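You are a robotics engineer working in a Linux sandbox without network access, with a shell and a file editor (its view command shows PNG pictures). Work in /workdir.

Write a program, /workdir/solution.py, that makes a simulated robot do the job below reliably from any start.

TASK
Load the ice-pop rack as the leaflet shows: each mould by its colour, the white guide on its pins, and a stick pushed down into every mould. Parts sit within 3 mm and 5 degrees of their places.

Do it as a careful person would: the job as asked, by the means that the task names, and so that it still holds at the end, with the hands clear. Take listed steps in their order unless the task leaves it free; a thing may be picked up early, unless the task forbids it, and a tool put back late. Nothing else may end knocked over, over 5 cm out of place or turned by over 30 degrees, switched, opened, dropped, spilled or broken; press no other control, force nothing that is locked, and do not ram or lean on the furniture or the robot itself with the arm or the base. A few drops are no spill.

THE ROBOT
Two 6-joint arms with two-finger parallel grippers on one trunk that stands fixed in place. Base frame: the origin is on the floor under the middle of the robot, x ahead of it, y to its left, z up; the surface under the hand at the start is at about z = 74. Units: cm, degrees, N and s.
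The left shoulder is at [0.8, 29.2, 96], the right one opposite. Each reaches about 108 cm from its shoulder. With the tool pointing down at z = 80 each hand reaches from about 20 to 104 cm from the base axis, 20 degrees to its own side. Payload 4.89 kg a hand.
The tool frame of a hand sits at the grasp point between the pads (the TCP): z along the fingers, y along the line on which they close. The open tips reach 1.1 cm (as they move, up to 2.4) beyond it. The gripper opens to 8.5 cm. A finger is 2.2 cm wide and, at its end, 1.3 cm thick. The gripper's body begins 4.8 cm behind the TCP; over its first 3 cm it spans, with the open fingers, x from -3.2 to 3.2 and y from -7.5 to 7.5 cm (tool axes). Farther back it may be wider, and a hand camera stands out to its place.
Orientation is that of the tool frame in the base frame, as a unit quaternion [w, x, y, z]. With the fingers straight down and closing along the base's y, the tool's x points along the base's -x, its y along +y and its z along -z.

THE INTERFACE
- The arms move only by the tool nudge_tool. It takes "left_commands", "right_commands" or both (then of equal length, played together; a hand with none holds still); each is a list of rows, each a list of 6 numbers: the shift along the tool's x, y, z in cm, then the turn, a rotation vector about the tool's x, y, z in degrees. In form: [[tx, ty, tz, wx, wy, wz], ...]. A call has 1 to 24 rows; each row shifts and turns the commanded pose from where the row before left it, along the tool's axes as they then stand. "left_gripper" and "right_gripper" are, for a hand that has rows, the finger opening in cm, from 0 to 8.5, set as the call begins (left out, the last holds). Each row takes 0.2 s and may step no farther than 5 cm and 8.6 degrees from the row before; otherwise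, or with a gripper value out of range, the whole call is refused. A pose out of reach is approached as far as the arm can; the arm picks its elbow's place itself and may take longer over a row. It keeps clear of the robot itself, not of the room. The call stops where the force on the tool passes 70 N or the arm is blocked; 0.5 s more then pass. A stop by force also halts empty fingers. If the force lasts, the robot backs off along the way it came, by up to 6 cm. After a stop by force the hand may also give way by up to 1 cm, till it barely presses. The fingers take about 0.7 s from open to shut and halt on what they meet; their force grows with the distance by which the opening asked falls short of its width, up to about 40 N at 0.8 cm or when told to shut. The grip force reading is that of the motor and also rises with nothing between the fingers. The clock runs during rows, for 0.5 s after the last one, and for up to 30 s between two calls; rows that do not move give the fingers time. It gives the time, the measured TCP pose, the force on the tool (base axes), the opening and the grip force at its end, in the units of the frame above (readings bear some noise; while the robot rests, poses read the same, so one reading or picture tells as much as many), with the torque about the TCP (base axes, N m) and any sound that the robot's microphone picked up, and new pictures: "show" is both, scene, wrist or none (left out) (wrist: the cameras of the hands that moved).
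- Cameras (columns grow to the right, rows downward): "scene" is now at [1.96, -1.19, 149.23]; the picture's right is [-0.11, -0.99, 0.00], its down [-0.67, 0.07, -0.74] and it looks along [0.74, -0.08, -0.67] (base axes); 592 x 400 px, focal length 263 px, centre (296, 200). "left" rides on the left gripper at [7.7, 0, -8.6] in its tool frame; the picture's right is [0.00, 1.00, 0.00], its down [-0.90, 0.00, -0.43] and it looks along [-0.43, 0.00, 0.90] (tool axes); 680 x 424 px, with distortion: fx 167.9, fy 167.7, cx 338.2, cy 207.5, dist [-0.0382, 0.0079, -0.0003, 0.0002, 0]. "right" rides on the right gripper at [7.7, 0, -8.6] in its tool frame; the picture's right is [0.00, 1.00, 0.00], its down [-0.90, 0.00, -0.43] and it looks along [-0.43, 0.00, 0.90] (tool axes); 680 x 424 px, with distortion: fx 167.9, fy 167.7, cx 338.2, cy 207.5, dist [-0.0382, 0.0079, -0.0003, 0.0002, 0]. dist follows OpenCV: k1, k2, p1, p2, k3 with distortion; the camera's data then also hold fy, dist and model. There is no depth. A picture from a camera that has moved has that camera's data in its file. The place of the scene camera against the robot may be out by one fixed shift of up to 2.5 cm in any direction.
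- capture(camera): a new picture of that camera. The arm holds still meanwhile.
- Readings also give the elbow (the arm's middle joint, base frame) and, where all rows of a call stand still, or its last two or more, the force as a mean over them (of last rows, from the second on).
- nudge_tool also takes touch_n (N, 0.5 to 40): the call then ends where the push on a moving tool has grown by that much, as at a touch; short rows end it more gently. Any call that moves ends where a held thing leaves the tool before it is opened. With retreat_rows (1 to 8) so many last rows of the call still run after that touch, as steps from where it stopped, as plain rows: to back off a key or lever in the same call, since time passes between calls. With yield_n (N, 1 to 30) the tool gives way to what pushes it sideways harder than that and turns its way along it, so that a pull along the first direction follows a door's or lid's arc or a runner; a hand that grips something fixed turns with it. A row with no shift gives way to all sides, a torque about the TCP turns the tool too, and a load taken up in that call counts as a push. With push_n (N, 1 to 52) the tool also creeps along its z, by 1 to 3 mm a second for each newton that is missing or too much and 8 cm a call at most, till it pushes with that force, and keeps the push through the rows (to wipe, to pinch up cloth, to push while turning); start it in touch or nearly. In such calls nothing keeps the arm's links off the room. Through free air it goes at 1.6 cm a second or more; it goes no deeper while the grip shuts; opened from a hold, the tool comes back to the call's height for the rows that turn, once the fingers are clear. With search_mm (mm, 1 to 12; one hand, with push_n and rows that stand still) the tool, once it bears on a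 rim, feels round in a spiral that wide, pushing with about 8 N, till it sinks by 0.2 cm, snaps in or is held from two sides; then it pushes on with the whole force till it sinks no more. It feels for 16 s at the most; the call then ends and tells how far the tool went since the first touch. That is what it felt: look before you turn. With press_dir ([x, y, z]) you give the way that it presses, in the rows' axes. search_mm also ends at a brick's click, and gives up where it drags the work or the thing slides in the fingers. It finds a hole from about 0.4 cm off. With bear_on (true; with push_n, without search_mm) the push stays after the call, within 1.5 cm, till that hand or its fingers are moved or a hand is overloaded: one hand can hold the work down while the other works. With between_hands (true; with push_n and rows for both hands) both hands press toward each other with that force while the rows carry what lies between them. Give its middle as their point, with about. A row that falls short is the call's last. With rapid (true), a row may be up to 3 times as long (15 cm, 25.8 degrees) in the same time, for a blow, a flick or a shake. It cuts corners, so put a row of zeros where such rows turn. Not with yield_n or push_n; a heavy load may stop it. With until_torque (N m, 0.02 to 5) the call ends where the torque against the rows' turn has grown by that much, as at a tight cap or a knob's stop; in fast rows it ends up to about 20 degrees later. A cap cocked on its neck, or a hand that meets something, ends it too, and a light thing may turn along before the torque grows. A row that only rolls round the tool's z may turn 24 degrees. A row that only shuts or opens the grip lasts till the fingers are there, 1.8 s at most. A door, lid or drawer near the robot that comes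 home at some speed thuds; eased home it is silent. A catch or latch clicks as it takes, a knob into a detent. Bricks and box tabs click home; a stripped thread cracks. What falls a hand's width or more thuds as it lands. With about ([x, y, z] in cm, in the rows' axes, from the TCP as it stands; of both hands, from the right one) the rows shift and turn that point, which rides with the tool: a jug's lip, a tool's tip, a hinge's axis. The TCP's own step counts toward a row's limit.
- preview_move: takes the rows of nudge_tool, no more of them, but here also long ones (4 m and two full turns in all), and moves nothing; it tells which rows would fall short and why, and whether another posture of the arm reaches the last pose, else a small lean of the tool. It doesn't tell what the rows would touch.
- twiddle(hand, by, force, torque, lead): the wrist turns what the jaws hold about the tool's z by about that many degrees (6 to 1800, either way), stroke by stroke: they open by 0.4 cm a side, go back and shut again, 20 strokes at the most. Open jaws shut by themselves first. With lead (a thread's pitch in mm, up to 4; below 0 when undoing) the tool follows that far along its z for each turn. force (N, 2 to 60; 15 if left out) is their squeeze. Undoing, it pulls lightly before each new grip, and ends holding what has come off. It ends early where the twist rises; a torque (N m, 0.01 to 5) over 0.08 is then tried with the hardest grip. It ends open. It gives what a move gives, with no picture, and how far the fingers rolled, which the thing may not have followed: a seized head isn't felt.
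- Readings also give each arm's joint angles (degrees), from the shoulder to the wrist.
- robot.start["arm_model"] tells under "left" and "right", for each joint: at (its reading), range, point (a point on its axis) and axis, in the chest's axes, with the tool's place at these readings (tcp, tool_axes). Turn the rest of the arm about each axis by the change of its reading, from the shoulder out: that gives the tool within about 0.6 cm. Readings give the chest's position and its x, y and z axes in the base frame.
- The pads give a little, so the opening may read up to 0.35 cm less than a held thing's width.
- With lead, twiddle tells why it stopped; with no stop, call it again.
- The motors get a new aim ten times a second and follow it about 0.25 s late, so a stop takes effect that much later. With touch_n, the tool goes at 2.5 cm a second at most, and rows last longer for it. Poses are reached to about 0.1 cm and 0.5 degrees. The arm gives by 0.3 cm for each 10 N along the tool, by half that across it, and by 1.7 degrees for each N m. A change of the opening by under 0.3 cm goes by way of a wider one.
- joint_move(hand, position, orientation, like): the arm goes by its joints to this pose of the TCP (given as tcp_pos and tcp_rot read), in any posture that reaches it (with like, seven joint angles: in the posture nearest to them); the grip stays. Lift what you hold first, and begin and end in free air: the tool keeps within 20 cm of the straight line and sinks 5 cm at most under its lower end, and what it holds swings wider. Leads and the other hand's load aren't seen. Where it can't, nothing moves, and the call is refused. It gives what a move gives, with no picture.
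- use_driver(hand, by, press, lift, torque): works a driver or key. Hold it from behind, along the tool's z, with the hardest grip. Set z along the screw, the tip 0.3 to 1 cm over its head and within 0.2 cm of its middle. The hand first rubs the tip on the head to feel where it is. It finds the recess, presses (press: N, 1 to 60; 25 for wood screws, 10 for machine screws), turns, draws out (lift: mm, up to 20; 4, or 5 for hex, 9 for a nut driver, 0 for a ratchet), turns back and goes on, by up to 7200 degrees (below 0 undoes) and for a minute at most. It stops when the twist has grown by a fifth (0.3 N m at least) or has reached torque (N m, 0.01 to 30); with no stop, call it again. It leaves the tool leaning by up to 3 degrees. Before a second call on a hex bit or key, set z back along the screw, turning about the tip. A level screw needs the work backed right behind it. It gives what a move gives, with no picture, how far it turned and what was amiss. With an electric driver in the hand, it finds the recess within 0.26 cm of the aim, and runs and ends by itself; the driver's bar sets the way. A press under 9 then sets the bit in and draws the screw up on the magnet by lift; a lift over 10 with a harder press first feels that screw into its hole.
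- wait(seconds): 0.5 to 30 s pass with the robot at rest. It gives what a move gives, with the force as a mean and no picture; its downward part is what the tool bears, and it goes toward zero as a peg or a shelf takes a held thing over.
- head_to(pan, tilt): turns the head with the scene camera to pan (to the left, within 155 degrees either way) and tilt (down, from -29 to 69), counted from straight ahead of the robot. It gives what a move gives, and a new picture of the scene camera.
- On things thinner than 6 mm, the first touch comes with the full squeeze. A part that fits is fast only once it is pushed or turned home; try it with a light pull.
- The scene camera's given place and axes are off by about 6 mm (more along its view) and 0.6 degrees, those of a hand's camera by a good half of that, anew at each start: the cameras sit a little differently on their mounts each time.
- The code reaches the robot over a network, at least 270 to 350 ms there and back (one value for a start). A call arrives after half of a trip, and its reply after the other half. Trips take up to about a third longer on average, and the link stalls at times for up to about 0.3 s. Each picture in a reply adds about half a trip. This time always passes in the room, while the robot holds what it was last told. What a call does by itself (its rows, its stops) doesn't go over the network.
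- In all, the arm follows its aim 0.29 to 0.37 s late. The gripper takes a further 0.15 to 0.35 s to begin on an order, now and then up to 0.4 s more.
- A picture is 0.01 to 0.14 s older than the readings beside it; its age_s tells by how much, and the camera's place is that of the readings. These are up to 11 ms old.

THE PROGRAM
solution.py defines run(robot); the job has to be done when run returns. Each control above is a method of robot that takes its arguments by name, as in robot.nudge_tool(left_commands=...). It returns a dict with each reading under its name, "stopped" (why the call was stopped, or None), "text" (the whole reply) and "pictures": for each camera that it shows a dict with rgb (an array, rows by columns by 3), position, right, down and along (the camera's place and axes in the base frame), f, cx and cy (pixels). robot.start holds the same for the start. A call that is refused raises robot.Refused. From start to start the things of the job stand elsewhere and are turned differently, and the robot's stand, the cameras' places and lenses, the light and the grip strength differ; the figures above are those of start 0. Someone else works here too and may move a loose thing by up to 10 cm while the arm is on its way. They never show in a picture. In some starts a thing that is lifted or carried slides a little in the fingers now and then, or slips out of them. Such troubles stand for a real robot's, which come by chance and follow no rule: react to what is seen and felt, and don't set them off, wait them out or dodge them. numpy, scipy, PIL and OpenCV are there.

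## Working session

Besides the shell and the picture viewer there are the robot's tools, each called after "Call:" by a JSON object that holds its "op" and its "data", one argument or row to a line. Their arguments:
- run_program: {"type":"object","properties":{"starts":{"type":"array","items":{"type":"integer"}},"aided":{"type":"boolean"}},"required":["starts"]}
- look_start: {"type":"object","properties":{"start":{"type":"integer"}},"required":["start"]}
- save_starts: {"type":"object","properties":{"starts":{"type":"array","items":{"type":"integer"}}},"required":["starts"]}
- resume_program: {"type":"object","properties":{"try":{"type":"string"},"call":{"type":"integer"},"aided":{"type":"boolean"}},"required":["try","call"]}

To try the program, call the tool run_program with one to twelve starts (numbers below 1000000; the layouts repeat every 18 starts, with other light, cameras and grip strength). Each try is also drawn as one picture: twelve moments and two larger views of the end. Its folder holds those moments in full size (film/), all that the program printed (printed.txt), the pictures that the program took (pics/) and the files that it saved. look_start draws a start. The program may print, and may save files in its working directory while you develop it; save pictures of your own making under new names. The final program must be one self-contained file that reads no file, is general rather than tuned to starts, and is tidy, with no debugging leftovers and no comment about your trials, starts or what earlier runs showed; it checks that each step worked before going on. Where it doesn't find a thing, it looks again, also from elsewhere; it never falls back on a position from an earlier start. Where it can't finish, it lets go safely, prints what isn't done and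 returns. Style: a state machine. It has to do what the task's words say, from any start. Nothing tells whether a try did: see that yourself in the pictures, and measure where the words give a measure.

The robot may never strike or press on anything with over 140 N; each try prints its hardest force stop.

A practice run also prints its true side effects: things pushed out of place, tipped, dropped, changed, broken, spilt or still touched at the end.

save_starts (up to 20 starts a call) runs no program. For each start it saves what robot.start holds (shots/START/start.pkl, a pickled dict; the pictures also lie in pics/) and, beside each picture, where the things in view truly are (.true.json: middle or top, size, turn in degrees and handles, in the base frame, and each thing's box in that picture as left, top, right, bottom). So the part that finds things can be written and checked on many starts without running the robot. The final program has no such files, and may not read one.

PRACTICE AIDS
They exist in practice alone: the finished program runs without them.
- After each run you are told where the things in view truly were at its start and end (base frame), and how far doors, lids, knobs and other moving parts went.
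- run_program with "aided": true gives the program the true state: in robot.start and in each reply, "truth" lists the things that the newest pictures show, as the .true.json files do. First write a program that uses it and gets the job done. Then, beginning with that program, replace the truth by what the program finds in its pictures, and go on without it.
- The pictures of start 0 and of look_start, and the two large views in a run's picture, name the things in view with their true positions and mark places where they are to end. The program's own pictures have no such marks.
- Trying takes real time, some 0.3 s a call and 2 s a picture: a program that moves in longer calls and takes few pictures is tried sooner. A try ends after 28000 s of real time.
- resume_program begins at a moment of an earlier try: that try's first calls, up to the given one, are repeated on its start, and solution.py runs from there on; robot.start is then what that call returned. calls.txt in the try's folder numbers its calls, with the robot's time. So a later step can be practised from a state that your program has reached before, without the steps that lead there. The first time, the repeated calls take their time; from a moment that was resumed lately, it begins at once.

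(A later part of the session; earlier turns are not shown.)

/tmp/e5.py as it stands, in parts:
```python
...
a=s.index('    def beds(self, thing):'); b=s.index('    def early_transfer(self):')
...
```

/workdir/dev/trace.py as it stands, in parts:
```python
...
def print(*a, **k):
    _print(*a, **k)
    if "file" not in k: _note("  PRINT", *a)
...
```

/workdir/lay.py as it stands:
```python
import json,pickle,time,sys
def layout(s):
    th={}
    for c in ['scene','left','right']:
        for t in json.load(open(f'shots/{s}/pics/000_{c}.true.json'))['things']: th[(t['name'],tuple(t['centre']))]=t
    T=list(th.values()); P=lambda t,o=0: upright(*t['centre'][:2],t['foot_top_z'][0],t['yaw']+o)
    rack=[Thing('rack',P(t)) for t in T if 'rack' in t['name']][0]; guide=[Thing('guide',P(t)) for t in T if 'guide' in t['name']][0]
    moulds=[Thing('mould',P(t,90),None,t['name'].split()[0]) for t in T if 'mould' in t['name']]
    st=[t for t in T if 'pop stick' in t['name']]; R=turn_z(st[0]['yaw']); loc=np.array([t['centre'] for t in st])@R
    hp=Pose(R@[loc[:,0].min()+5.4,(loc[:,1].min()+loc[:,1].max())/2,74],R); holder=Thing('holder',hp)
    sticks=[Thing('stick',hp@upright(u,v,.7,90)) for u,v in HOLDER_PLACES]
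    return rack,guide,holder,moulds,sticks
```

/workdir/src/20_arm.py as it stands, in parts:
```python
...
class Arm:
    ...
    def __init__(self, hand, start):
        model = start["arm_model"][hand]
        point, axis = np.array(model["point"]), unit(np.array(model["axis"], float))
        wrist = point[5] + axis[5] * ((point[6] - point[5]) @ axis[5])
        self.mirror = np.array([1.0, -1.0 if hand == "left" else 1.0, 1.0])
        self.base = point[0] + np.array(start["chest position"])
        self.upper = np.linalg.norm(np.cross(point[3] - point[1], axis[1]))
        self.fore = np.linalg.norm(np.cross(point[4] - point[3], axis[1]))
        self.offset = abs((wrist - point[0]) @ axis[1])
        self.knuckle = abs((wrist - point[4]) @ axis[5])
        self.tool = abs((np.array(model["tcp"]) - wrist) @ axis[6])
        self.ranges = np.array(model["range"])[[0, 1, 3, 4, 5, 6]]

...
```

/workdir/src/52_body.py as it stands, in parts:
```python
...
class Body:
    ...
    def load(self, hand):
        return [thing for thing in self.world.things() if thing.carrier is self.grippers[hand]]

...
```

```bash
cd /workdir; cat load.py; cat dev/trace.py; ls runs/024_start109/pics | grep png | tr '\n' ' '; cat runs/024_start109/pics/300_right.json 2>/dev/null | head -50; sed -n 190,268p runs/024_start109/calls.txt | tr '\n' ';'
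```

```text
import glob,pickle,json,time,sys
for _f in sorted(glob.glob('/workdir/src/*.py')): exec(compile(open(_f).read(),_f,'exec'))
exec(open('/workdir/lay.py').read())
from PIL import Image
np.set_printoptions(precision=2,suppress=True,linewidth=170)
def tool_of(r,h):
    w,x,y,z=r[h+'_tcp_rot']; return Pose(r[h+'_tcp_pos'],Rotation.from_quat([x,y,z,w]).as_matrix())
def load_views(path):
    cams={}; out=[]
    for i,r in enumerate(pickle.load(open(path,'rb'))):
        for h,p in (r.get('pictures') or {}).items():
            if h=='scene': continue
            cams.setdefault(h,Camera(p)); v=View(p,cams[h],tool_of(r,h),r[h+'_opening']); v.tag=r.get('tag','start'); v.hand=h; v.i=i; v.truth=r.get('truth'); out.append(v)
    return out,cams
def sheet(ims,cols,out='/tmp/a.png',scale=1):
    ims=[np.clip(i,0,255).astype(np.uint8) for i in ims]; ims=[np.dstack([i]*3) if i.ndim==2 else i for i in ims]
    ims=[cv2.resize(i,None,fx=scale,fy=scale,interpolation=cv2.INTER_CUBIC if scale>1 else cv2.INTER_AREA) for i in ims]
    h=max(i.shape[0] for i in ims); w=max(i.shape[1] for i in ims); W=np.zeros((h*((len(ims)+cols-1)//cols),w*cols,3),np.uint8)
    for k,i in enumerate(ims): W[k//cols*h:k//cols*h+i.shape[0],k%cols*w:k%cols*w+i.shape[1]]=i
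    Image.fromarray(W).save(out)


# ======================================================================== development only
import pickle, traceback, time as _time
_T = open("trace.txt", "w"); _LOG = []
np.set_printoptions(precision=2, suppress=True, linewidth=200)
class _Proxy:
    def __init__(s, robot): s._r = robot; s.start = robot.start; s.Refused = robot.Refused; s.n = 0; s.t = 0; s.keep("start", {}, robot.start)
    def keep(s, name, kw, r):
        d = {k: v for k, v in r.items() if k != "pictures"}
        d["pictures"] = {h: {k: v for k, v in p.items() if k != "rgb"} for h, p in (r.get("pictures") or {}).items()}
        d["call"] = (name, kw); _LOG.append(d); s.t = r["time"]; s.last = r
    def __getattr__(s, name):
        f = getattr(s._r, name)
        def g(**kw):
            r = f(**kw); s.n += 1; s.keep(name, kw, r)
            heard = [l for l in r["text"].splitlines() if "heard" in l]
            if (r["stopped"] and "row's line" not in r["stopped"]) or heard:
                h = "left" if "left_commands" in kw else "right"
                _note("  STOP", str(r["stopped"])[:60], heard, np.array(r[h + "_tcp_pos"]), "F", np.array(r[h + "_contact_force"]), r[h + "_opening"])
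            return r
        return g
def _note(*a):
    print(f"[{_P.n} {_P.t:.0f}]", *a, file=_T, flush=True)
def _truth(thing):
    T = [t for t in next((r["truth"] for r in _LOG[::-1] if r.get("truth") and r["pictures"]), []) if t["name"].endswith({"holder": "xx", "tray": "xx"}.get(thing.kind, thing.kind))]
    if not T or thing.pose is None: return ""
    c = thing.pose(UP * {"rack": 5.9, "mould": 4.75, "guide": 1.7, "stick": 5.7}[thing.kind])
    t = min(T, key=lambda t: np.linalg.norm(np.array(t["centre"]) - c))
    return f"err {c - t['centre']} lean {thing.pose.lean:.1f}/{t['tilt']} dyaw {wrap(thing.pose.yaw - t['yaw'], 90):.1f}"
_adjust = adjust; _last = []
def adjust(fits, *a, **k):
    _adjust(fits, *a, **k); _last.extend(fits)
def _wrap(cls, name):
    f = getattr(cls, name)
    def g(self, thing, *a, **k):
        _last.clear(); r = f(self, thing, *a, **k)
        _note("  " + name, thing.name, r, *(f"{x.support:.2f}/{x.sought} d{x.change}" for x in _last[:1] + sorted(_last[1:], key=lambda x: -x.support)[:1]), _truth(thing), *([f"local {thing.local.p}"] if name in ("track_held", "track_tip") else []))
        return r
    setattr(cls, name, g)
for _n in ("track", "track_held", "track_tip", "stands", "find", "accept"): _wrap(World, _n)
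_guess = World.guess
def _g(self, thing, views, *a):
    p = _guess(self, thing, views, *a); old = thing.local, thing.carrier; s = plainness(thing.kind, self.clues(thing, views), p); thing.put(p)
    _note("  guess", thing.name, len(views), p(SIZE[thing.kind][2] / 2 * UP), p.R[:, 2], np.array(s), _truth(thing)); thing.local, thing.carrier = old; return p
World.guess = _g
def _state(name):
    f = getattr(Job, name)
    def g(self):
        t0 = _time.process_time(); r = f(self); t = self.transfer; extra = ""
        if name == "choose" and r is State.APPROACH:
            g_ = t.grasp; extra = f"{t.thing.name} at {t.thing.pose.p} {g_.hand} w{g_.width} grip {g_.grip} {'LOW ' * g_.low}short {t.short} tilt {np.degrees(np.arctan2(-g_.tool.R[2,0], -g_.tool.R[2,2])):.0f} yaw {g_.on(t.thing.pose).yaw:.0f} cost {t.cost:.1f} goal {t.goal.carrier and t.goal.carrier.kind} {t.goal.local.p} lean {t.goal.pose.lean:.0f}"
        if name == "survey": extra = str({h: c.error for h, c in self.body.cameras.items()})
        _note(name.upper(), "->", r.name, f"cpu {_time.process_time() - t0:.1f}", extra)
        _LOG[-1]["world"] = [(x.kind, x.flavour, x.pose.p, x.pose.R, x.carrier and x.carrier.kind) for x in self.world.things()]
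        _LOG[-1]["errors"] = {h: c.error.copy() for h, c in self.body.cameras.items()}
        return r
    setattr(Job, name, g)
for _s in State:
    if _s is not State.DONE: _state(_s.value)
_reach = Job.reach
def _r(self, tool, up):
    r = _reach(self, tool, up)
    if self.transfer.grasp.low or not r: _note("  reach", r, "above plan %.2f" % ((self.rig.pose(self.hand).p - tool.p) @ up), "touched", self.rig.touched, self.rig.force(self.hand))
    return r
Job.reach = _r
_press = Job.press
def _p(self, unloaded):
    n = _P.n; h0 = self.foot_height(); r = _press(self, unloaded)
    _note(f"  press {r} {h0:.2f}->{self.foot_height():.2f}", *(np.round(np.array(x.get(self.hand + "_mean force", [0, 0, 0])) - unloaded, 1) for x in _LOG[n + 1:])); return r
Job.press = _p
_print = print
def print(*a, **k):
    _print(*a, **k)
    if "file" not in k: _note("  PRINT", *a)
_run = run
def run(robot):
    global _P
    _P = _Proxy(robot)
    try: _run(_P)
    except Exception: _print(traceback.format_exc()[-900:]); _note(traceback.format_exc())
    pickle.dump(_LOG, open("log.pkl", "wb"))
000_left.png 000_right.png 000_scene.png 002_left.png 003_left.png 006_right.png 008_right.png 009_right.png 011_right.png 012_right.png 014_right.png 015_right.png 018_left.png 020_left.png 021_left.png 025_right.png 026_right.png 030_right.png 036_right.png 038_right.png 048_right.png 051_left.png 052_left.png 056_left.png 061_left.png 063_left.png 072_left.png 075_right.png 076_right.png 080_right.png 085_right.png 087_right.png 100_right.png 102_left.png 103_left.png 107_left.png 111_left.png 114_left.png 122_left.png 124_right.png 126_right.png 129_right.png 134_right.png 136_right.png 148_right.png 149_right.png 150_right.png 154_right.png 158_right.png 160_right.png 168_right.png 169_right.png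 171_right.png 174_right.png 178_right.png 180_right.png 188_right.png 189_right.png 190_right.png 194_right.png 198_right.png 200_right.png 212_right.png 213_right.png 214_right.png 218_right.png 222_right.png 224_right.png 231_right.png 232_right.png 233_right.png 236_right.png 241_right.png 243_right.png 250_right.png 251_right.png 252_right.png 256_right.png 260_right.png 262_right.png 271_right.png 272_right.png 273_right.png 276_right.png 280_right.png 283_right.png 289_right.png 290_right.png 291_right.png 294_right.png 299_right.png 303_left.png 305_right.png 306_right.png 307_right.png 308_right.png 310_right.png 311_right.png 312_right.png 313_right.png 314_right.png 315_right.png 316_right.png 317_right.png 319_right.png 323_right.png 324_right.png 325_right.png 326_right.png 327_right.png 329_right.png 330_right.png 331_right.png 332_right.png 333_right.png 337_right.png 339_right.png 340_right.png 341_right.png 342_right.png 343_right.png 344_right.png 345_right.png 346_right.png 348_right.png 352_right.png 353_right.png 354_right.png 355_right.png 356_right.png 357_right.png 358_right.png 359_right.png 361_right.png 362_right.png 366_right.png 372_right.png 374_right.png 375_right.png 376_right.png 377_right.png 378_right.png 379_right.png 380_right.png 381_right.png 383_right.png 390_right.png 391_right.png 392_right.png 393_right.png 394_right.png 395_right.png 396_right.png 397_right.png 398_right.png 400_right.png 404_right.png 408_right.png 411_left.png 412_left.png 413_left.png 414_left.png 415_left.png 416_left.png 417_left.png 418_left.png 419_left.png 429_left.png 430_left.png 432_right.png 433_right.png 435_left.png 437_left.png 439_right.png 440_right.png 442_left.png 444_right.png 445_right.png 446_right.png 449_left.png 450_left.png 452_right.png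 453_right.png 454_right.png 455_right.png 456_right.png 457_right.png 459_left.png 460_left.png 461_left.png 462_left.png 463_left.png 464_left.png 465_left.png 466_left.png 467_left.png 469_left.png 470_left.png 472_right.png 190 601.4 s nudge_tool;191 603.1 s nudge_tool;192 606.3 s nudge_tool;193 608.7 s nudge_tool;194 613.0 s nudge_tool;195 618.9 s nudge_tool;196 620.3 s nudge_tool;197 623.5 s nudge_tool;198 625.0 s nudge_tool;199 627.7 s nudge_tool;200 630.3 s nudge_tool;201 634.1 s nudge_tool;202 636.7 s nudge_tool;203 638.6 s nudge_tool;204 641.5 s nudge_tool;205 643.2 s nudge_tool;206 649.0 s nudge_tool;207 652.4 s nudge_tool;208 654.2 s nudge_tool;209 656.0 s nudge_tool;210 658.6 s nudge_tool;211 661.6 s nudge_tool;212 665.4 s nudge_tool;213 671.3 s nudge_tool;214 672.8 s nudge_tool;215 676.0 s nudge_tool;216 677.5 s nudge_tool;217 680.3 s nudge_tool;218 682.8 s nudge_tool;219 686.6 s nudge_tool;220 689.0 s nudge_tool;221 691.3 s nudge_tool;222 694.2 s nudge_tool;223 696.0 s nudge_tool;224 701.9 s nudge_tool;225 704.6 s nudge_tool;226 706.4 s nudge_tool;227 708.1 s nudge_tool;228 709.9 s nudge_tool;229 712.3 s nudge_tool;230 715.3 s nudge_tool;231 719.5 s nudge_tool;232 725.4 s nudge_tool;233 726.8 s nudge_tool;234 730.0 s nudge_tool;235 731.6 s nudge_tool;236 734.2 s nudge_tool;237 736.8 s nudge_tool;238 740.6 s nudge_tool;239 743.8 s nudge_tool;240 745.9 s nudge_tool;241 748.8 s nudge_tool;242 750.6 s nudge_tool;243 756.4 s nudge_tool;244 759.3 s nudge_tool;245 761.1 s nudge_tool;246 763.1 s nudge_tool;247 766.1 s nudge_tool;248 770.1 s nudge_tool;249 776.0 s nudge_tool;250 777.4 s nudge_tool;251 780.6 s nudge_tool;252 782.2 s nudge_tool;253 784.7 s nudge_tool;254 787.2 s nudge_tool;255 791.0 s nudge_tool;256 793.9 s nudge_tool;257 795.8 s nudge_tool;258 797.2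 s nudge_tool;259 800.9 s nudge_tool;260 805.5 s nudge_tool;261 810.1 s nudge_tool;262 814.5 s nudge_tool;263 817.1 s nudge_tool;264 820.0 s nudge_tool;265 843.0 s nudge_tool;266 845.4 s nudge_tool;267 847.8 s nudge_tool;268 850.1 s nudge_tool;
```

```bash
cd /workdir && cat > pp.py <<'EOF'
import sys,glob,json,cv2,numpy as np
from PIL import Image
run=sys.argv[1]; ids=[int(a) for a in sys.argv[3:]]; z=float(sys.argv[2])
ims=[]
for i in ids:
    f=[f for f in glob.glob(f'runs/{run}/pics/{i:03d}_*.png') if 'scene' not in f][0]
    im=np.array(Image.open(f).convert('RGB'))[40:340,170:510].copy()
    im=cv2.resize(im,None,fx=z,fy=z,interpolation=cv2.INTER_CUBIC)
    cv2.putText(im,f.split('/')[-1][:-4],(4,16),0,.55,(0,255,0),2); ims.append(im)
    j=json.load(open(f[:-4]+'.json')); print(i,np.round(j['position'],1),np.round(j['along'],2),np.round(j['right'],2))
c=max(1,int(1400//ims[0].shape[1]))
while len(ims)%c: ims.append(ims[0]*0)
Image.fromarray(np.vstack([np.hstack(ims[k:k+c]) for k in range(0,len(ims),c)])).save('/tmp/a.png')
EOF
python3 pp.py 024_start109 1 289 290 291 294 299 303 305 306 307 308 310 311
```

```text
289 [ 68.6 -19.5 109. ] [ 0.64  0.07 -0.76] [-0.11  0.99 -0.  ]
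290 [ 70.4 -49.6 109.1] [ 0.65 -0.03 -0.76] [ 0.04  1.   -0.  ]
291 [ 70.1 -49.4  98.4] [ 0.65 -0.03 -0.76] [0.05 1.   0.01]
294 [ 69.8 -49.2  92.9] [ 0.65 -0.04 -0.76] [ 0.05  1.   -0.  ]
299 [ 61.6 -18.5 109.3] [ 0.65  0.06 -0.76] [-0.1   0.99 -0.  ]
303 [ 60.9 -14.3 104.7] [ 0.43  0.   -0.9 ] [0. 1. 0.]
305 [ 78.2 -20.9 104.7] [ 0.44  0.   -0.9 ] [0. 1. 0.]
306 [ 67.1 -30.2 105. ] [ 0.43 -0.   -0.9 ] [-0.  1. -0.]
307 [ 71.8  -5.  105. ] [ 0.43 -0.   -0.9 ] [-0.  1. -0.]
308 [ 73.6 -29.8 102.6] [ 0.44 -0.   -0.9 ] [-0.  1. -0.]
310 [ 66.3 -39.6 102.5] [ 0.43  0.   -0.9 ] [0. 1. 0.]
311 [ 59.4 -29.6 102.9] [ 0.43  0.   -0.9 ] [-0.  1.  0.]
```

View /tmp/a.png

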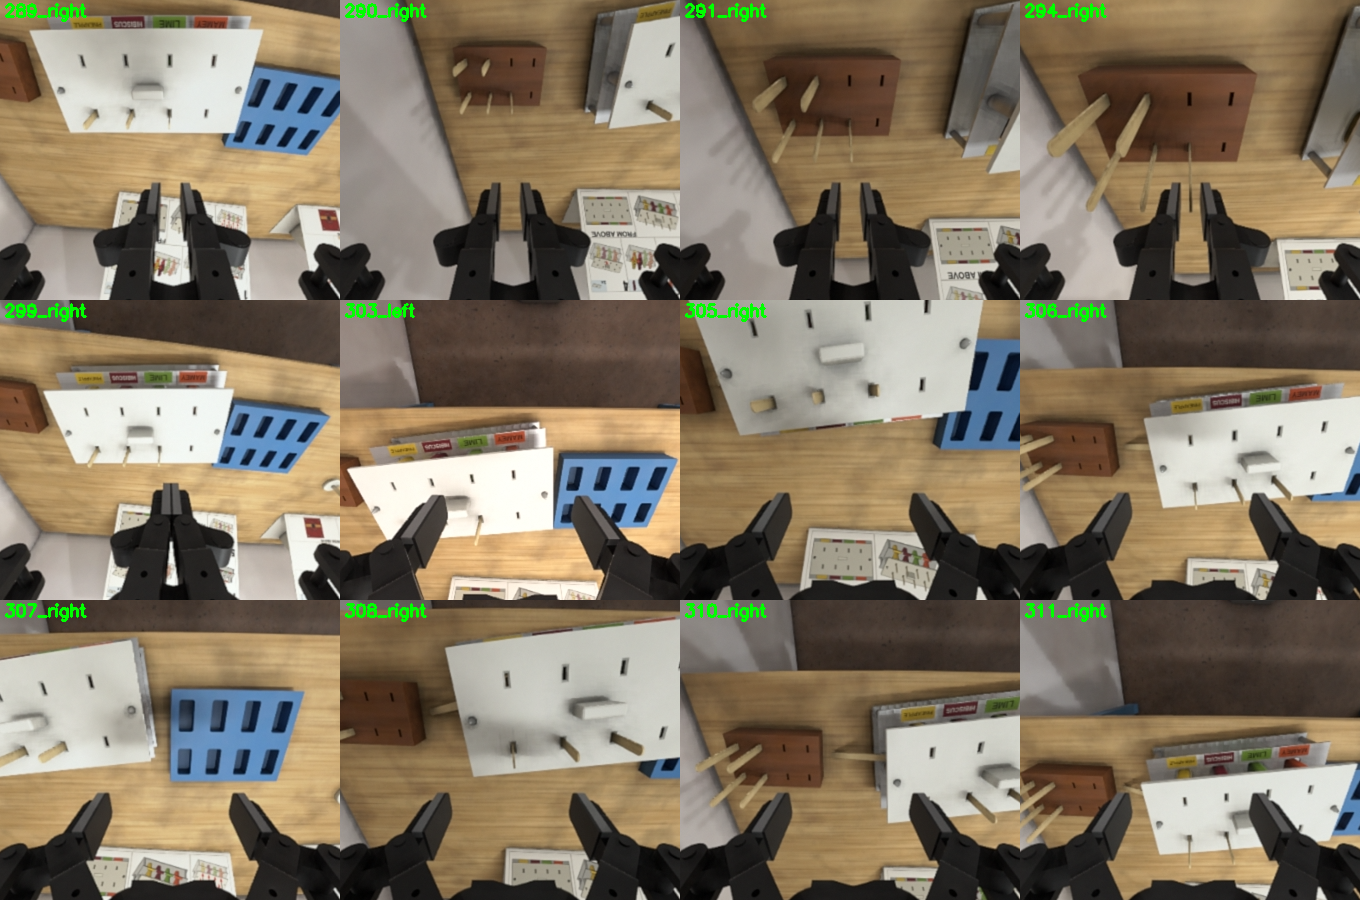

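```bash
cd /workdir && python3 pp.py 024_start109 1 313 314 315 317 319 323 324 327 330 331 333 337 340 343 344 346
```

```text
313 [ 79.3 -45.5 104.9] [ 0.43  0.   -0.9 ] [-0.  1.  0.]
314 [ 69.1 -45.4 104.9] [ 0.43 -0.01 -0.9 ] [ 0.    1.   -0.01]
315 [ 69.2 -31.1 104.8] [ 0.43  0.   -0.9 ] [-0.  1.  0.]
317 [ 78.3 -45.1 109.4] [-0.14  0.52 -0.84] [-0.97 -0.26 -0.  ]
319 [ 78.4 -45.2  96.5] [-0.14  0.52 -0.84] [-0.97 -0.26 -0.  ]
323 [ 84.1 -39.3 104.9] [ 0.43  0.   -0.9 ] [-0.  1.  0.]
324 [ 83.7 -52.2 104.5] [ 0.33  0.28 -0.9 ] [-0.64  0.76  0.  ]
327 [ 81.2 -38.4 104.7] [ 0.43 -0.   -0.9 ] [ 0.  1. -0.]
330 [ 67.1 -38.7 104.8] [ 0.43  0.   -0.9 ] [0. 1. 0.]
331 [ 74.4 -28.6 104.8] [ 0.43  0.   -0.9 ] [0. 1. 0.]
333 [ 74.7 -30.2  98.6] [ 0.08 -0.3  -0.95] [0.97 0.25 0.  ]
337 [ 81.5 -33.2 105. ] [ 0.43 -0.   -0.9 ] [0.01 1.   0.  ]
340 [ 75.5 -50.  104.7] [ 0.41  0.15 -0.9 ] [-0.35  0.94  0.  ]
343 [ 74.2 -48.5 104.4] [ 0.43 -0.   -0.9 ] [ 0.  1. -0.]
344 [ 67.3 -38.5 104.7] [ 0.43 -0.   -0.9 ] [ 0.  1. -0.]
346 [ 78.2 -45.1 109.1] [-0.14  0.53 -0.84] [-0.97 -0.25  0.  ]
```

View /tmp/a.png

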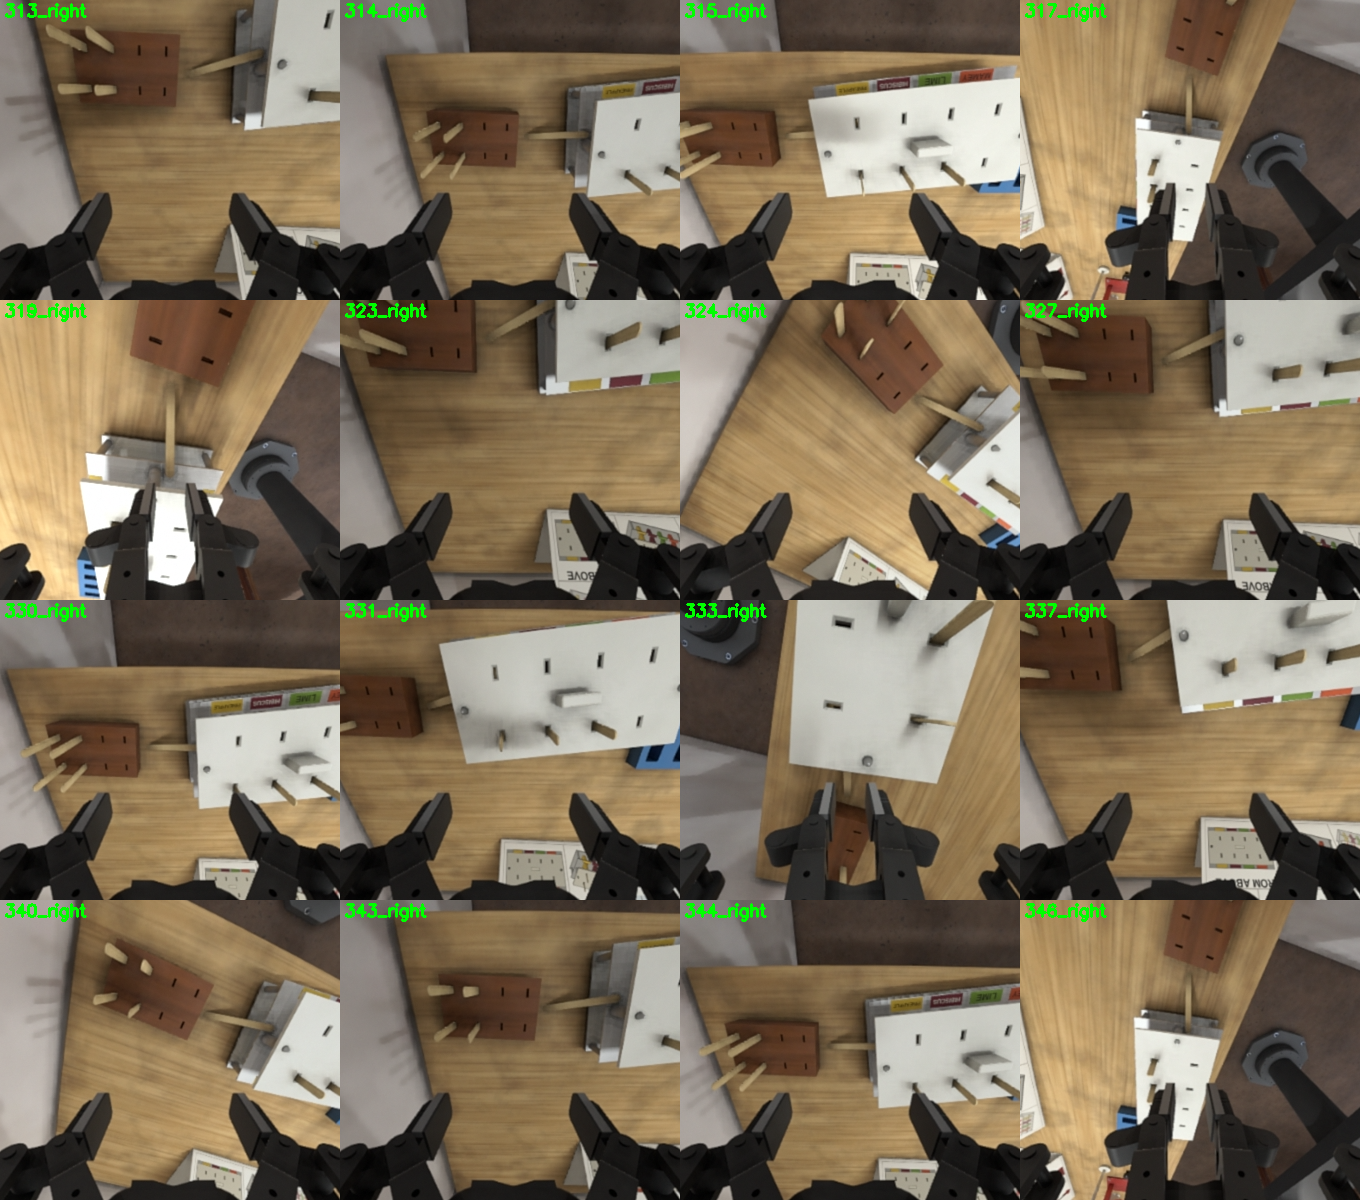

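```bash
cd /workdir && python3 pp.py 024_start109 1 348 352 358 361 362 366 372 374 376 379 380 381 383 390 392 395
```

```text
348 [ 78.3 -45.2  96.6] [-0.14  0.54 -0.83] [-0.97 -0.25 -0.  ]
352 [ 77.7 -29.7 105. ] [ 0.43 -0.   -0.9 ] [ 0.  1. -0.]
358 [ 67.2 -38.1 104.5] [ 0.43  0.   -0.9 ] [0. 1. 0.]
361 [ 78.2 -44.4 108.9] [-0.07  0.28 -0.96] [-0.97 -0.25 -0.  ]
362 [ 78.  -44.2  96.9] [-0.07  0.28 -0.96] [-0.97 -0.25 -0.  ]
366 [ 78.  -44.4  90.1] [-0.07  0.28 -0.96] [-0.97 -0.25 -0.  ]
372 [ 72.9 -29.8 105. ] [ 0.43  0.   -0.9 ] [-0.  1. -0.]
374 [ 84.  -38.7 104.8] [ 0.43 -0.   -0.9 ] [ 0.  1. -0.]
376 [ 66.4 -45.9 104.7] [ 0.44  0.   -0.9 ] [-0.  1.  0.]
379 [ 71.7 -45.1  99.6] [ 0.65  0.   -0.76] [-0.  1. -0.]
380 [ 79.  -35.   99.6] [ 0.65 -0.   -0.76] [-0.  1. -0.]
381 [ 78.5 -45.  101.5] [ 0.65 -0.   -0.76] [-0.  1. -0.]
383 [ 78.6 -45.3  89. ] [ 0.65 -0.   -0.76] [-0.  1. -0.]
390 [ 81.4 -36.4 103.3] [ 0.65 -0.   -0.76] [ 0.01  1.   -0.  ]
392 [ 84.3 -47.4  95.2] [ 0.89 -0.32 -0.33] [0.34 0.94 0.  ]
395 [ 69.8 -48.  102.7] [ 0.78 -0.28 -0.57] [0.34 0.94 0.  ]
```

View /tmp/a.png

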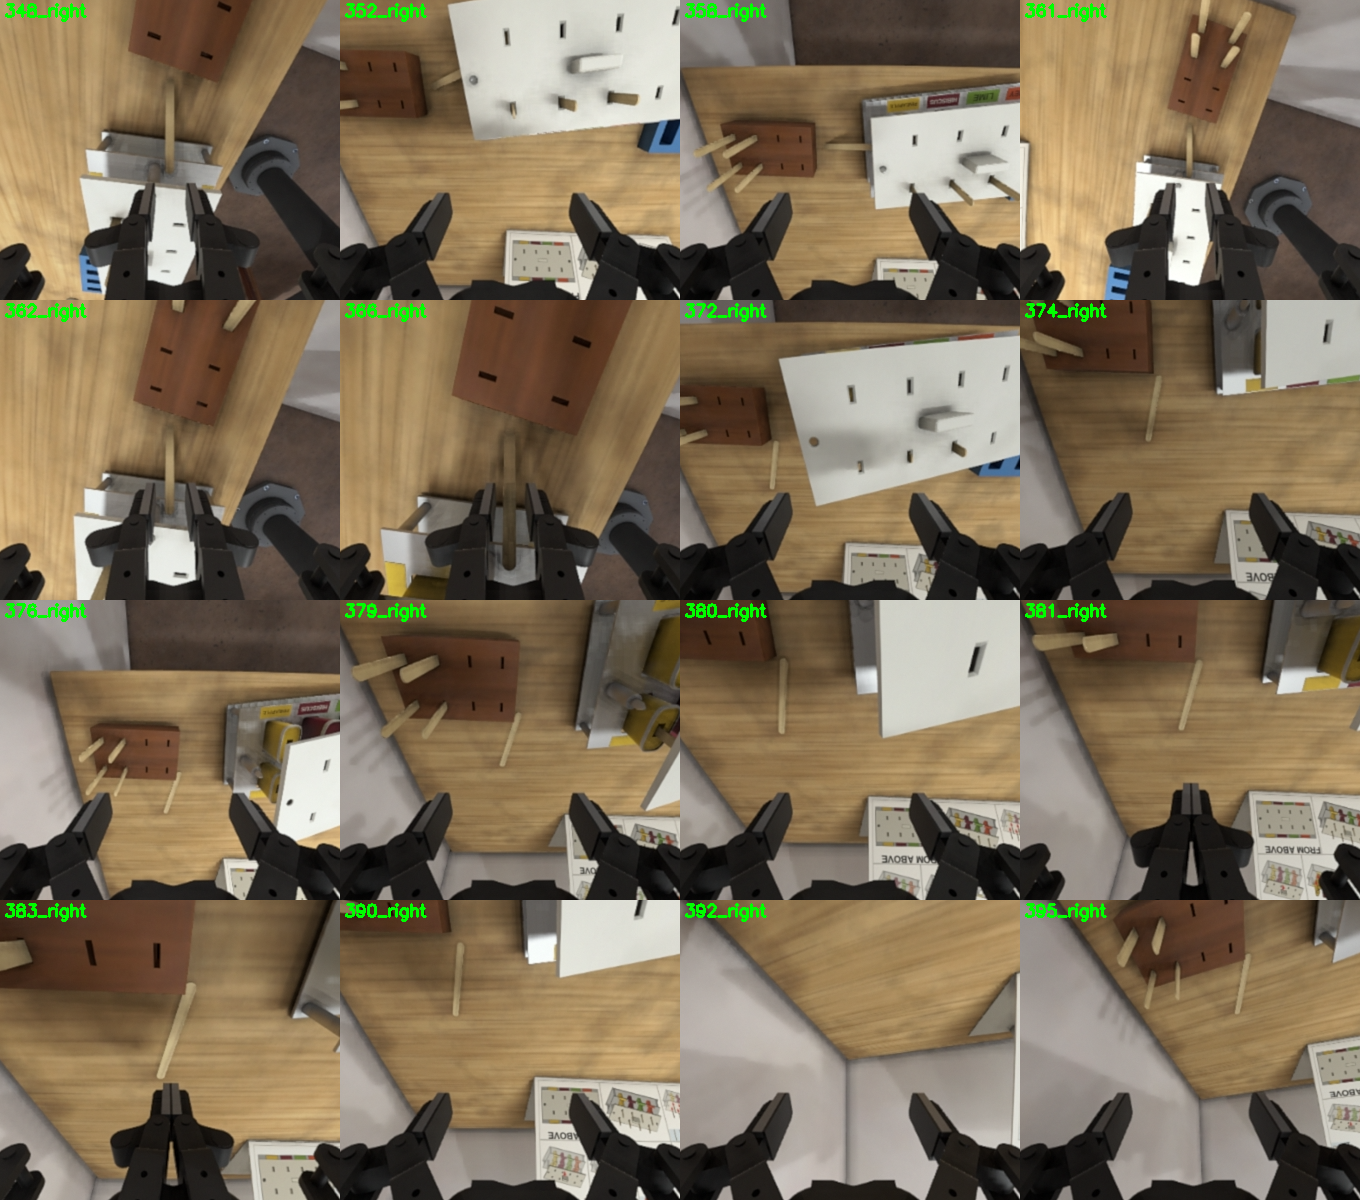

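```bash
cd /workdir && python3 pp.py 024_start109 1 398 400 404 408 411 413 429 432 440 445 449 452 && python3 - <<'EOF'
from PIL import Image
import numpy as np
ims=[np.array(Image.open(f'/workdir/runs/024_start{s}/film.png').convert('RGB'))[600:1000,0:640] for s in (104,108,105,110,111,114)]
Image.fromarray(np.vstack([np.hstack(ims[k:k+2]) for k in (0,2,4)])).save('/tmp/b.png')
EOF
```

```text
398 [ 75.7 -41.4 100.6] [ 0.87 -0.24 -0.43] [ 0.26  0.97 -0.  ]
400 [ 75.4 -41.2  84.6] [ 0.87 -0.24 -0.43] [ 0.26  0.97 -0.  ]
404 [ 75.6 -41.2  78.4] [ 0.87 -0.23 -0.43] [0.26 0.97 0.  ]
408 [ 74.4 -10.3 110.1] [ 0.05 -0.41 -0.91] [-0.99 -0.12 -0.  ]
411 [ 57.6 -18.1 103.2] [ 0.65  0.   -0.76] [0. 1. 0.]
413 [ 63.5 -24.8  95.4] [ 0.94 -0.   -0.34] [ 0.  1. -0.]
429 [ 26.9 -26.  104.6] [ 0.43  0.   -0.9 ] [-0.  1. -0.]
432 [ 26.6 -44.4 105. ] [ 0.43  0.   -0.9 ] [0. 1. 0.]
440 [ 50.7 -33.  112.2] [ 0.43  0.   -0.9 ] [-0.  1. -0.]
445 [ 52.7 -31.8 109. ] [ 0.43 -0.   -0.9 ] [ 0.  1. -0.]
449 [ 52.3  19.8 112.5] [ 0.43  0.   -0.9 ] [0. 1. 0.]
452 [ 52.2 -20.3 112.6] [ 0.43  0.01 -0.9 ] [-0.01  1.    0.  ]
```

View /tmp/a.png

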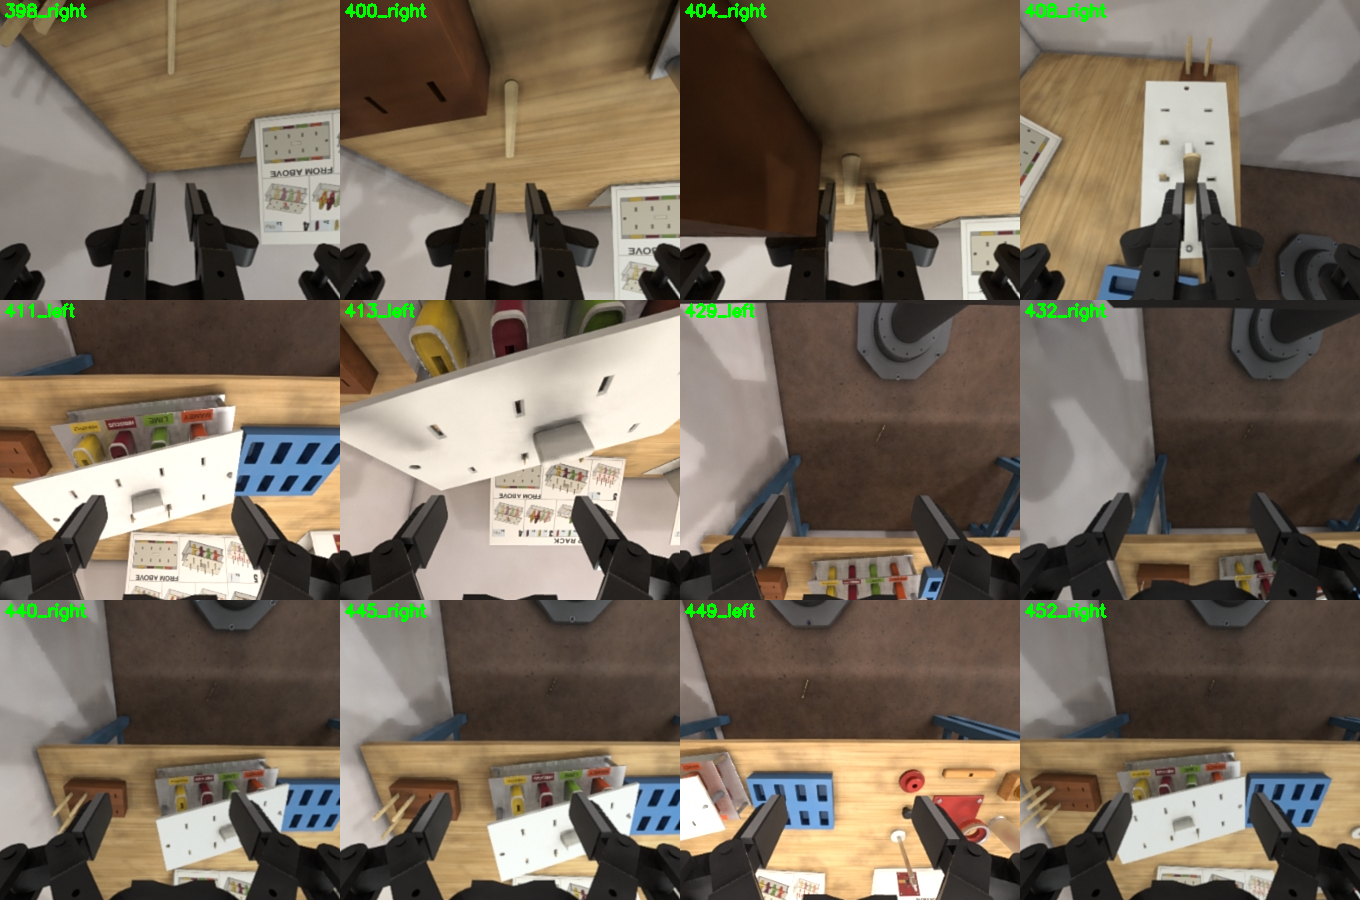

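View /tmp/b.png

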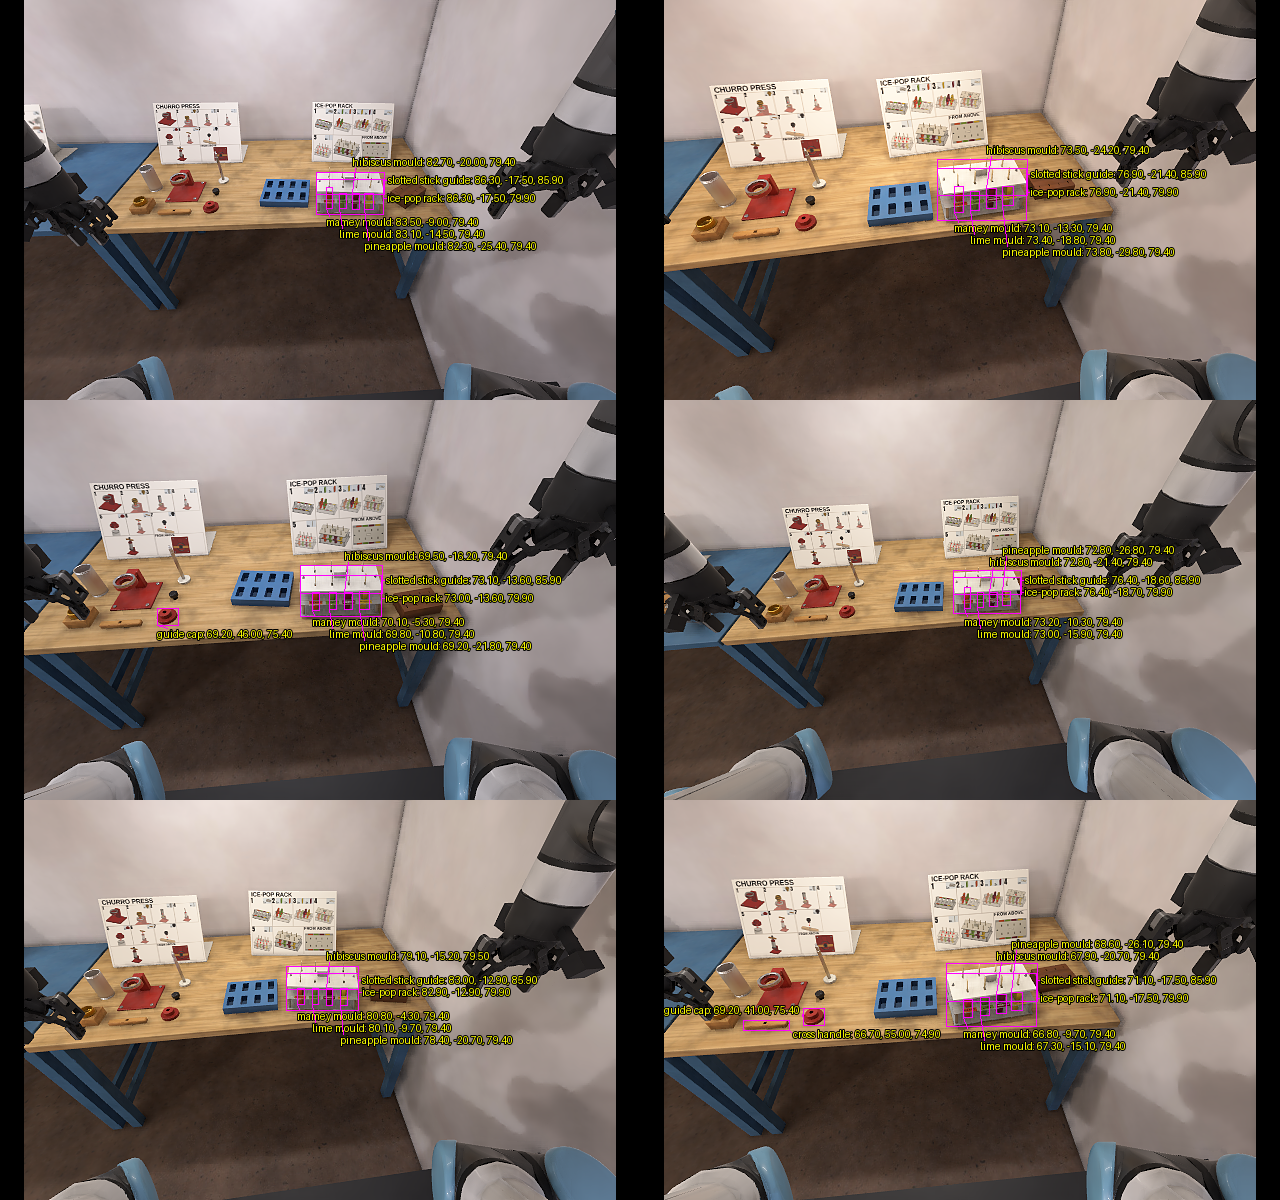

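Call:
{"op": "save_starts", "data": {
  "starts": [109,104]
}}

```text
shots/109: start.pkl, pics/000_scene.true.json, pics/000_right.true.json, pics/000_left.true.json
shots/104: start.pkl, pics/000_scene.true.json, pics/000_right.true.json, pics/000_left.true.json
```

```bash
cd /workdir && cat t45.py t47.py t46.py; cat runs/024_start109/pics/305_right.json; cat dev/cfg1.py dev/drop3.py
```

```text
exec(open('/workdir/load.py').read())
def desc(t):
    g=t.grasp; return f"{g.hand[0]} w{g.width} grip {g.grip:.1f} cost {t.cost:.1f} -> {t.goal.carrier and t.goal.carrier.kind or ('bed' if t.goal.pose.lean>45 else 'stop')} {'' if t.goal.carrier else np.round(t.goal.pose(SIZE[t.thing.kind][2]/2*UP))} {t.short or ''}"
C=pickle.load(open('cases.pkl','rb')); A=sys.argv[1:]; import os; WAYS=int(os.environ.get('WAYS',3))
keys=list(C)[int(A[0])::2] if A[0] in '01' else A
for key in keys:
    w,t,arms=C[key]; p=Planner(w,arms); t0=time.time(); c=t.pose(SIZE[t.kind][2]/2*UP); out=[]
    for leg in range(4):
        tr=p.rescue(t); out.append(desc(tr) if tr else 'NONE')
        if not tr or tr.goal.carrier or tr.goal.pose.lean<20: break
        t.put(tr.goal.pose)
    print(key,np.round(c),' | '.join(out),'%.0fs'%(time.time()-t0),flush=True)
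# collect fallen cases of traced runs into cases.pkl
exec(open('/workdir/rl.py').read()); import os,re
C=pickle.load(open('cases.pkl','rb')) if os.path.exists('cases.pkl') else {}
if not C:
    for kind in ('mould','stick'):
        for k in '01': C.update({kind[0]+'%s/%d'%key:v for key,v in pickle.load(open(f'fallen_{kind}{k}.pkl','rb')).items()})
for run in sys.argv[1:]:
    R=Run(run)
    for n,name in re.findall(r'\[(\d+) \d+\]\s+accept (.*?) True',open(R.path+'/trace.txt').read()):
        w,arms=world_at(R,int(n)); ts=[t for t in w.things() if t.name==name and t.pose.lean>20 and t.carrier is None]
        if ts: C[f"{ts[-1].kind[0]}{run[:3]}_{run.split('start')[1]}/{n}"]=(w,ts[-1],arms)
pickle.dump(C,open('cases.pkl','wb')); print(len(C))
exec(open('/workdir/load.py').read())
C=pickle.load(open('cases.pkl','rb'))
def topmap(w,t,k=4):
    g=w.table.grid; P=g.points(TABLE_Z)
    im=np.zeros(P.shape[:2]+(3,),np.uint8); im[w.table._from_edges>0]=(120,100,70); im[w.table._from_strangers==0]=(90,0,90)
    im=cv2.resize(im,None,fx=k,fy=k,interpolation=cv2.INTER_NEAREST)
    px=lambda q:np.int32((np.asarray(q)[...,1::-1]-g.low[::-1])/g.cell*k)
    for x in w.things():
        for b in x.boxes(): cv2.polylines(im,[cv2.convexHull(px(b.lattice(2)))],True,(255,0,0) if x is t else (255,255,255))
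    cv2.circle(im,tuple(px(t.pose(SIZE[t.kind][2]*UP))),3,(255,255,0),-1)
    i,j=px(t.pose(5*UP))[::-1]; im=np.pad(im,((200,200),(200,200),(0,0)))
    return im[i+50:i+350,j+20:j+380][::-1,::-1].copy()
ims=[]
for key in sys.argv[1:]:
    w,t,arms=C[key]; im=topmap(w,t); cv2.putText(im,key+' z%.0f'%t.pose(5*UP)[2],(5,15),0,.5,(255,255,255)); ims.append(im)
sheet(ims,4)
{"position": [78.19, -20.88, 104.69], "right": [0.0002, 1.0, 0.0033], "down": [0.9004, -0.0017, 0.4351], "along": [0.4351, 0.0029, -0.9004], "f": 167.9, "cx": 338.2, "cy": 207.5, "fy": 167.7, "dist": [-0.0382, 0.0079, -0.0003, 0.0002, 0], "model": "radial", "age_s": 0.04}SEED = 1; DROPS = {"mould": (8, 2), "guide": (1, 0.35), "stick": (8, 3)}

# ---- experiment: let some things go at random moments; the job has to get them back
_OUT = []
def print(*a, **k):
    if "file" in k: _print(*a, **k)
    else: _note("  PRINT", *a)
def _drop_run(self):
    rng = np.random.default_rng(int(abs(self.rig.pose("left").p.sum() * 1000 + self.body.cameras["left"].focal[0] * 1000)) + SEED)
    w = self.world; gone, count, met, fallen = [], collections.Counter(), set(), {}
    drop = {kind: set(int(x) for x in rng.choice(n, k, replace=False)) if k >= 1 else ({0} if rng.random() < k else set()) for kind, (n, k) in DROPS.items()}
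    steps_left = w.steps_left
    w.steps_left = lambda: [s for s in ([t for t in step if t not in gone] for step in steps_left()) if s]
    state = State.SURVEY
    while state is not State.DONE:
        if self.setbacks >= 10 and state is State.CHOOSE and not self.loaded():
            bad = [t for t in fallen if t.carrier is not w.rack and t not in gone]
            if not bad or any(t.kind == "guide" for t in bad): _OUT.append(f"gave up at {_P.n}"); break
            t = bad[0]; gone.append(t); last = w.missing.pop(t, None); _note("GIVEN UP", t.name); self.setbacks = 0
            if t.pose is None and last is not None and last.lean > 20: t.put(last)
            if t.kind == "mould": _OUT.append(f"gave up mould at {_P.n}"); break
        if state is State.INSPECT and gone: break
        if state is State.CARRY and self.thing not in met and self.transfer.goal.carrier is w.rack:
            met.add(self.thing); count[self.thing.kind] += 1
            if count[self.thing.kind] - 1 in drop[self.thing.kind]:
                h, end = self.hand, self.planner.lookout(self.transfer)
                route = self.body._route(h, self.rig.aim[h], end, self.transfer.grasp.width) or []
                k = int(np.clip(rng.uniform(-0.3, 1.2), 0, 1) * len(route))
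                if k: self.rig.follow(h, route[:k])
                self.rig.follow(h, route[k:k + 2], rest=2, opening=self.transfer.grasp.width + 0.5)
                fallen[self.thing] = _P.n; _note("DROPPED", self.thing.name); self.setbacks = 0
                state = self.lost()
        state = getattr(self, state.value)()
    _print("RESULT", " ".join(f"{t.kind[0]}@{n}:{'ok' if t.carrier is w.rack else 'FAIL'}" for t, n in fallen.items()), *_OUT, "calls", _P.n)
Job.run = _drop_run
```

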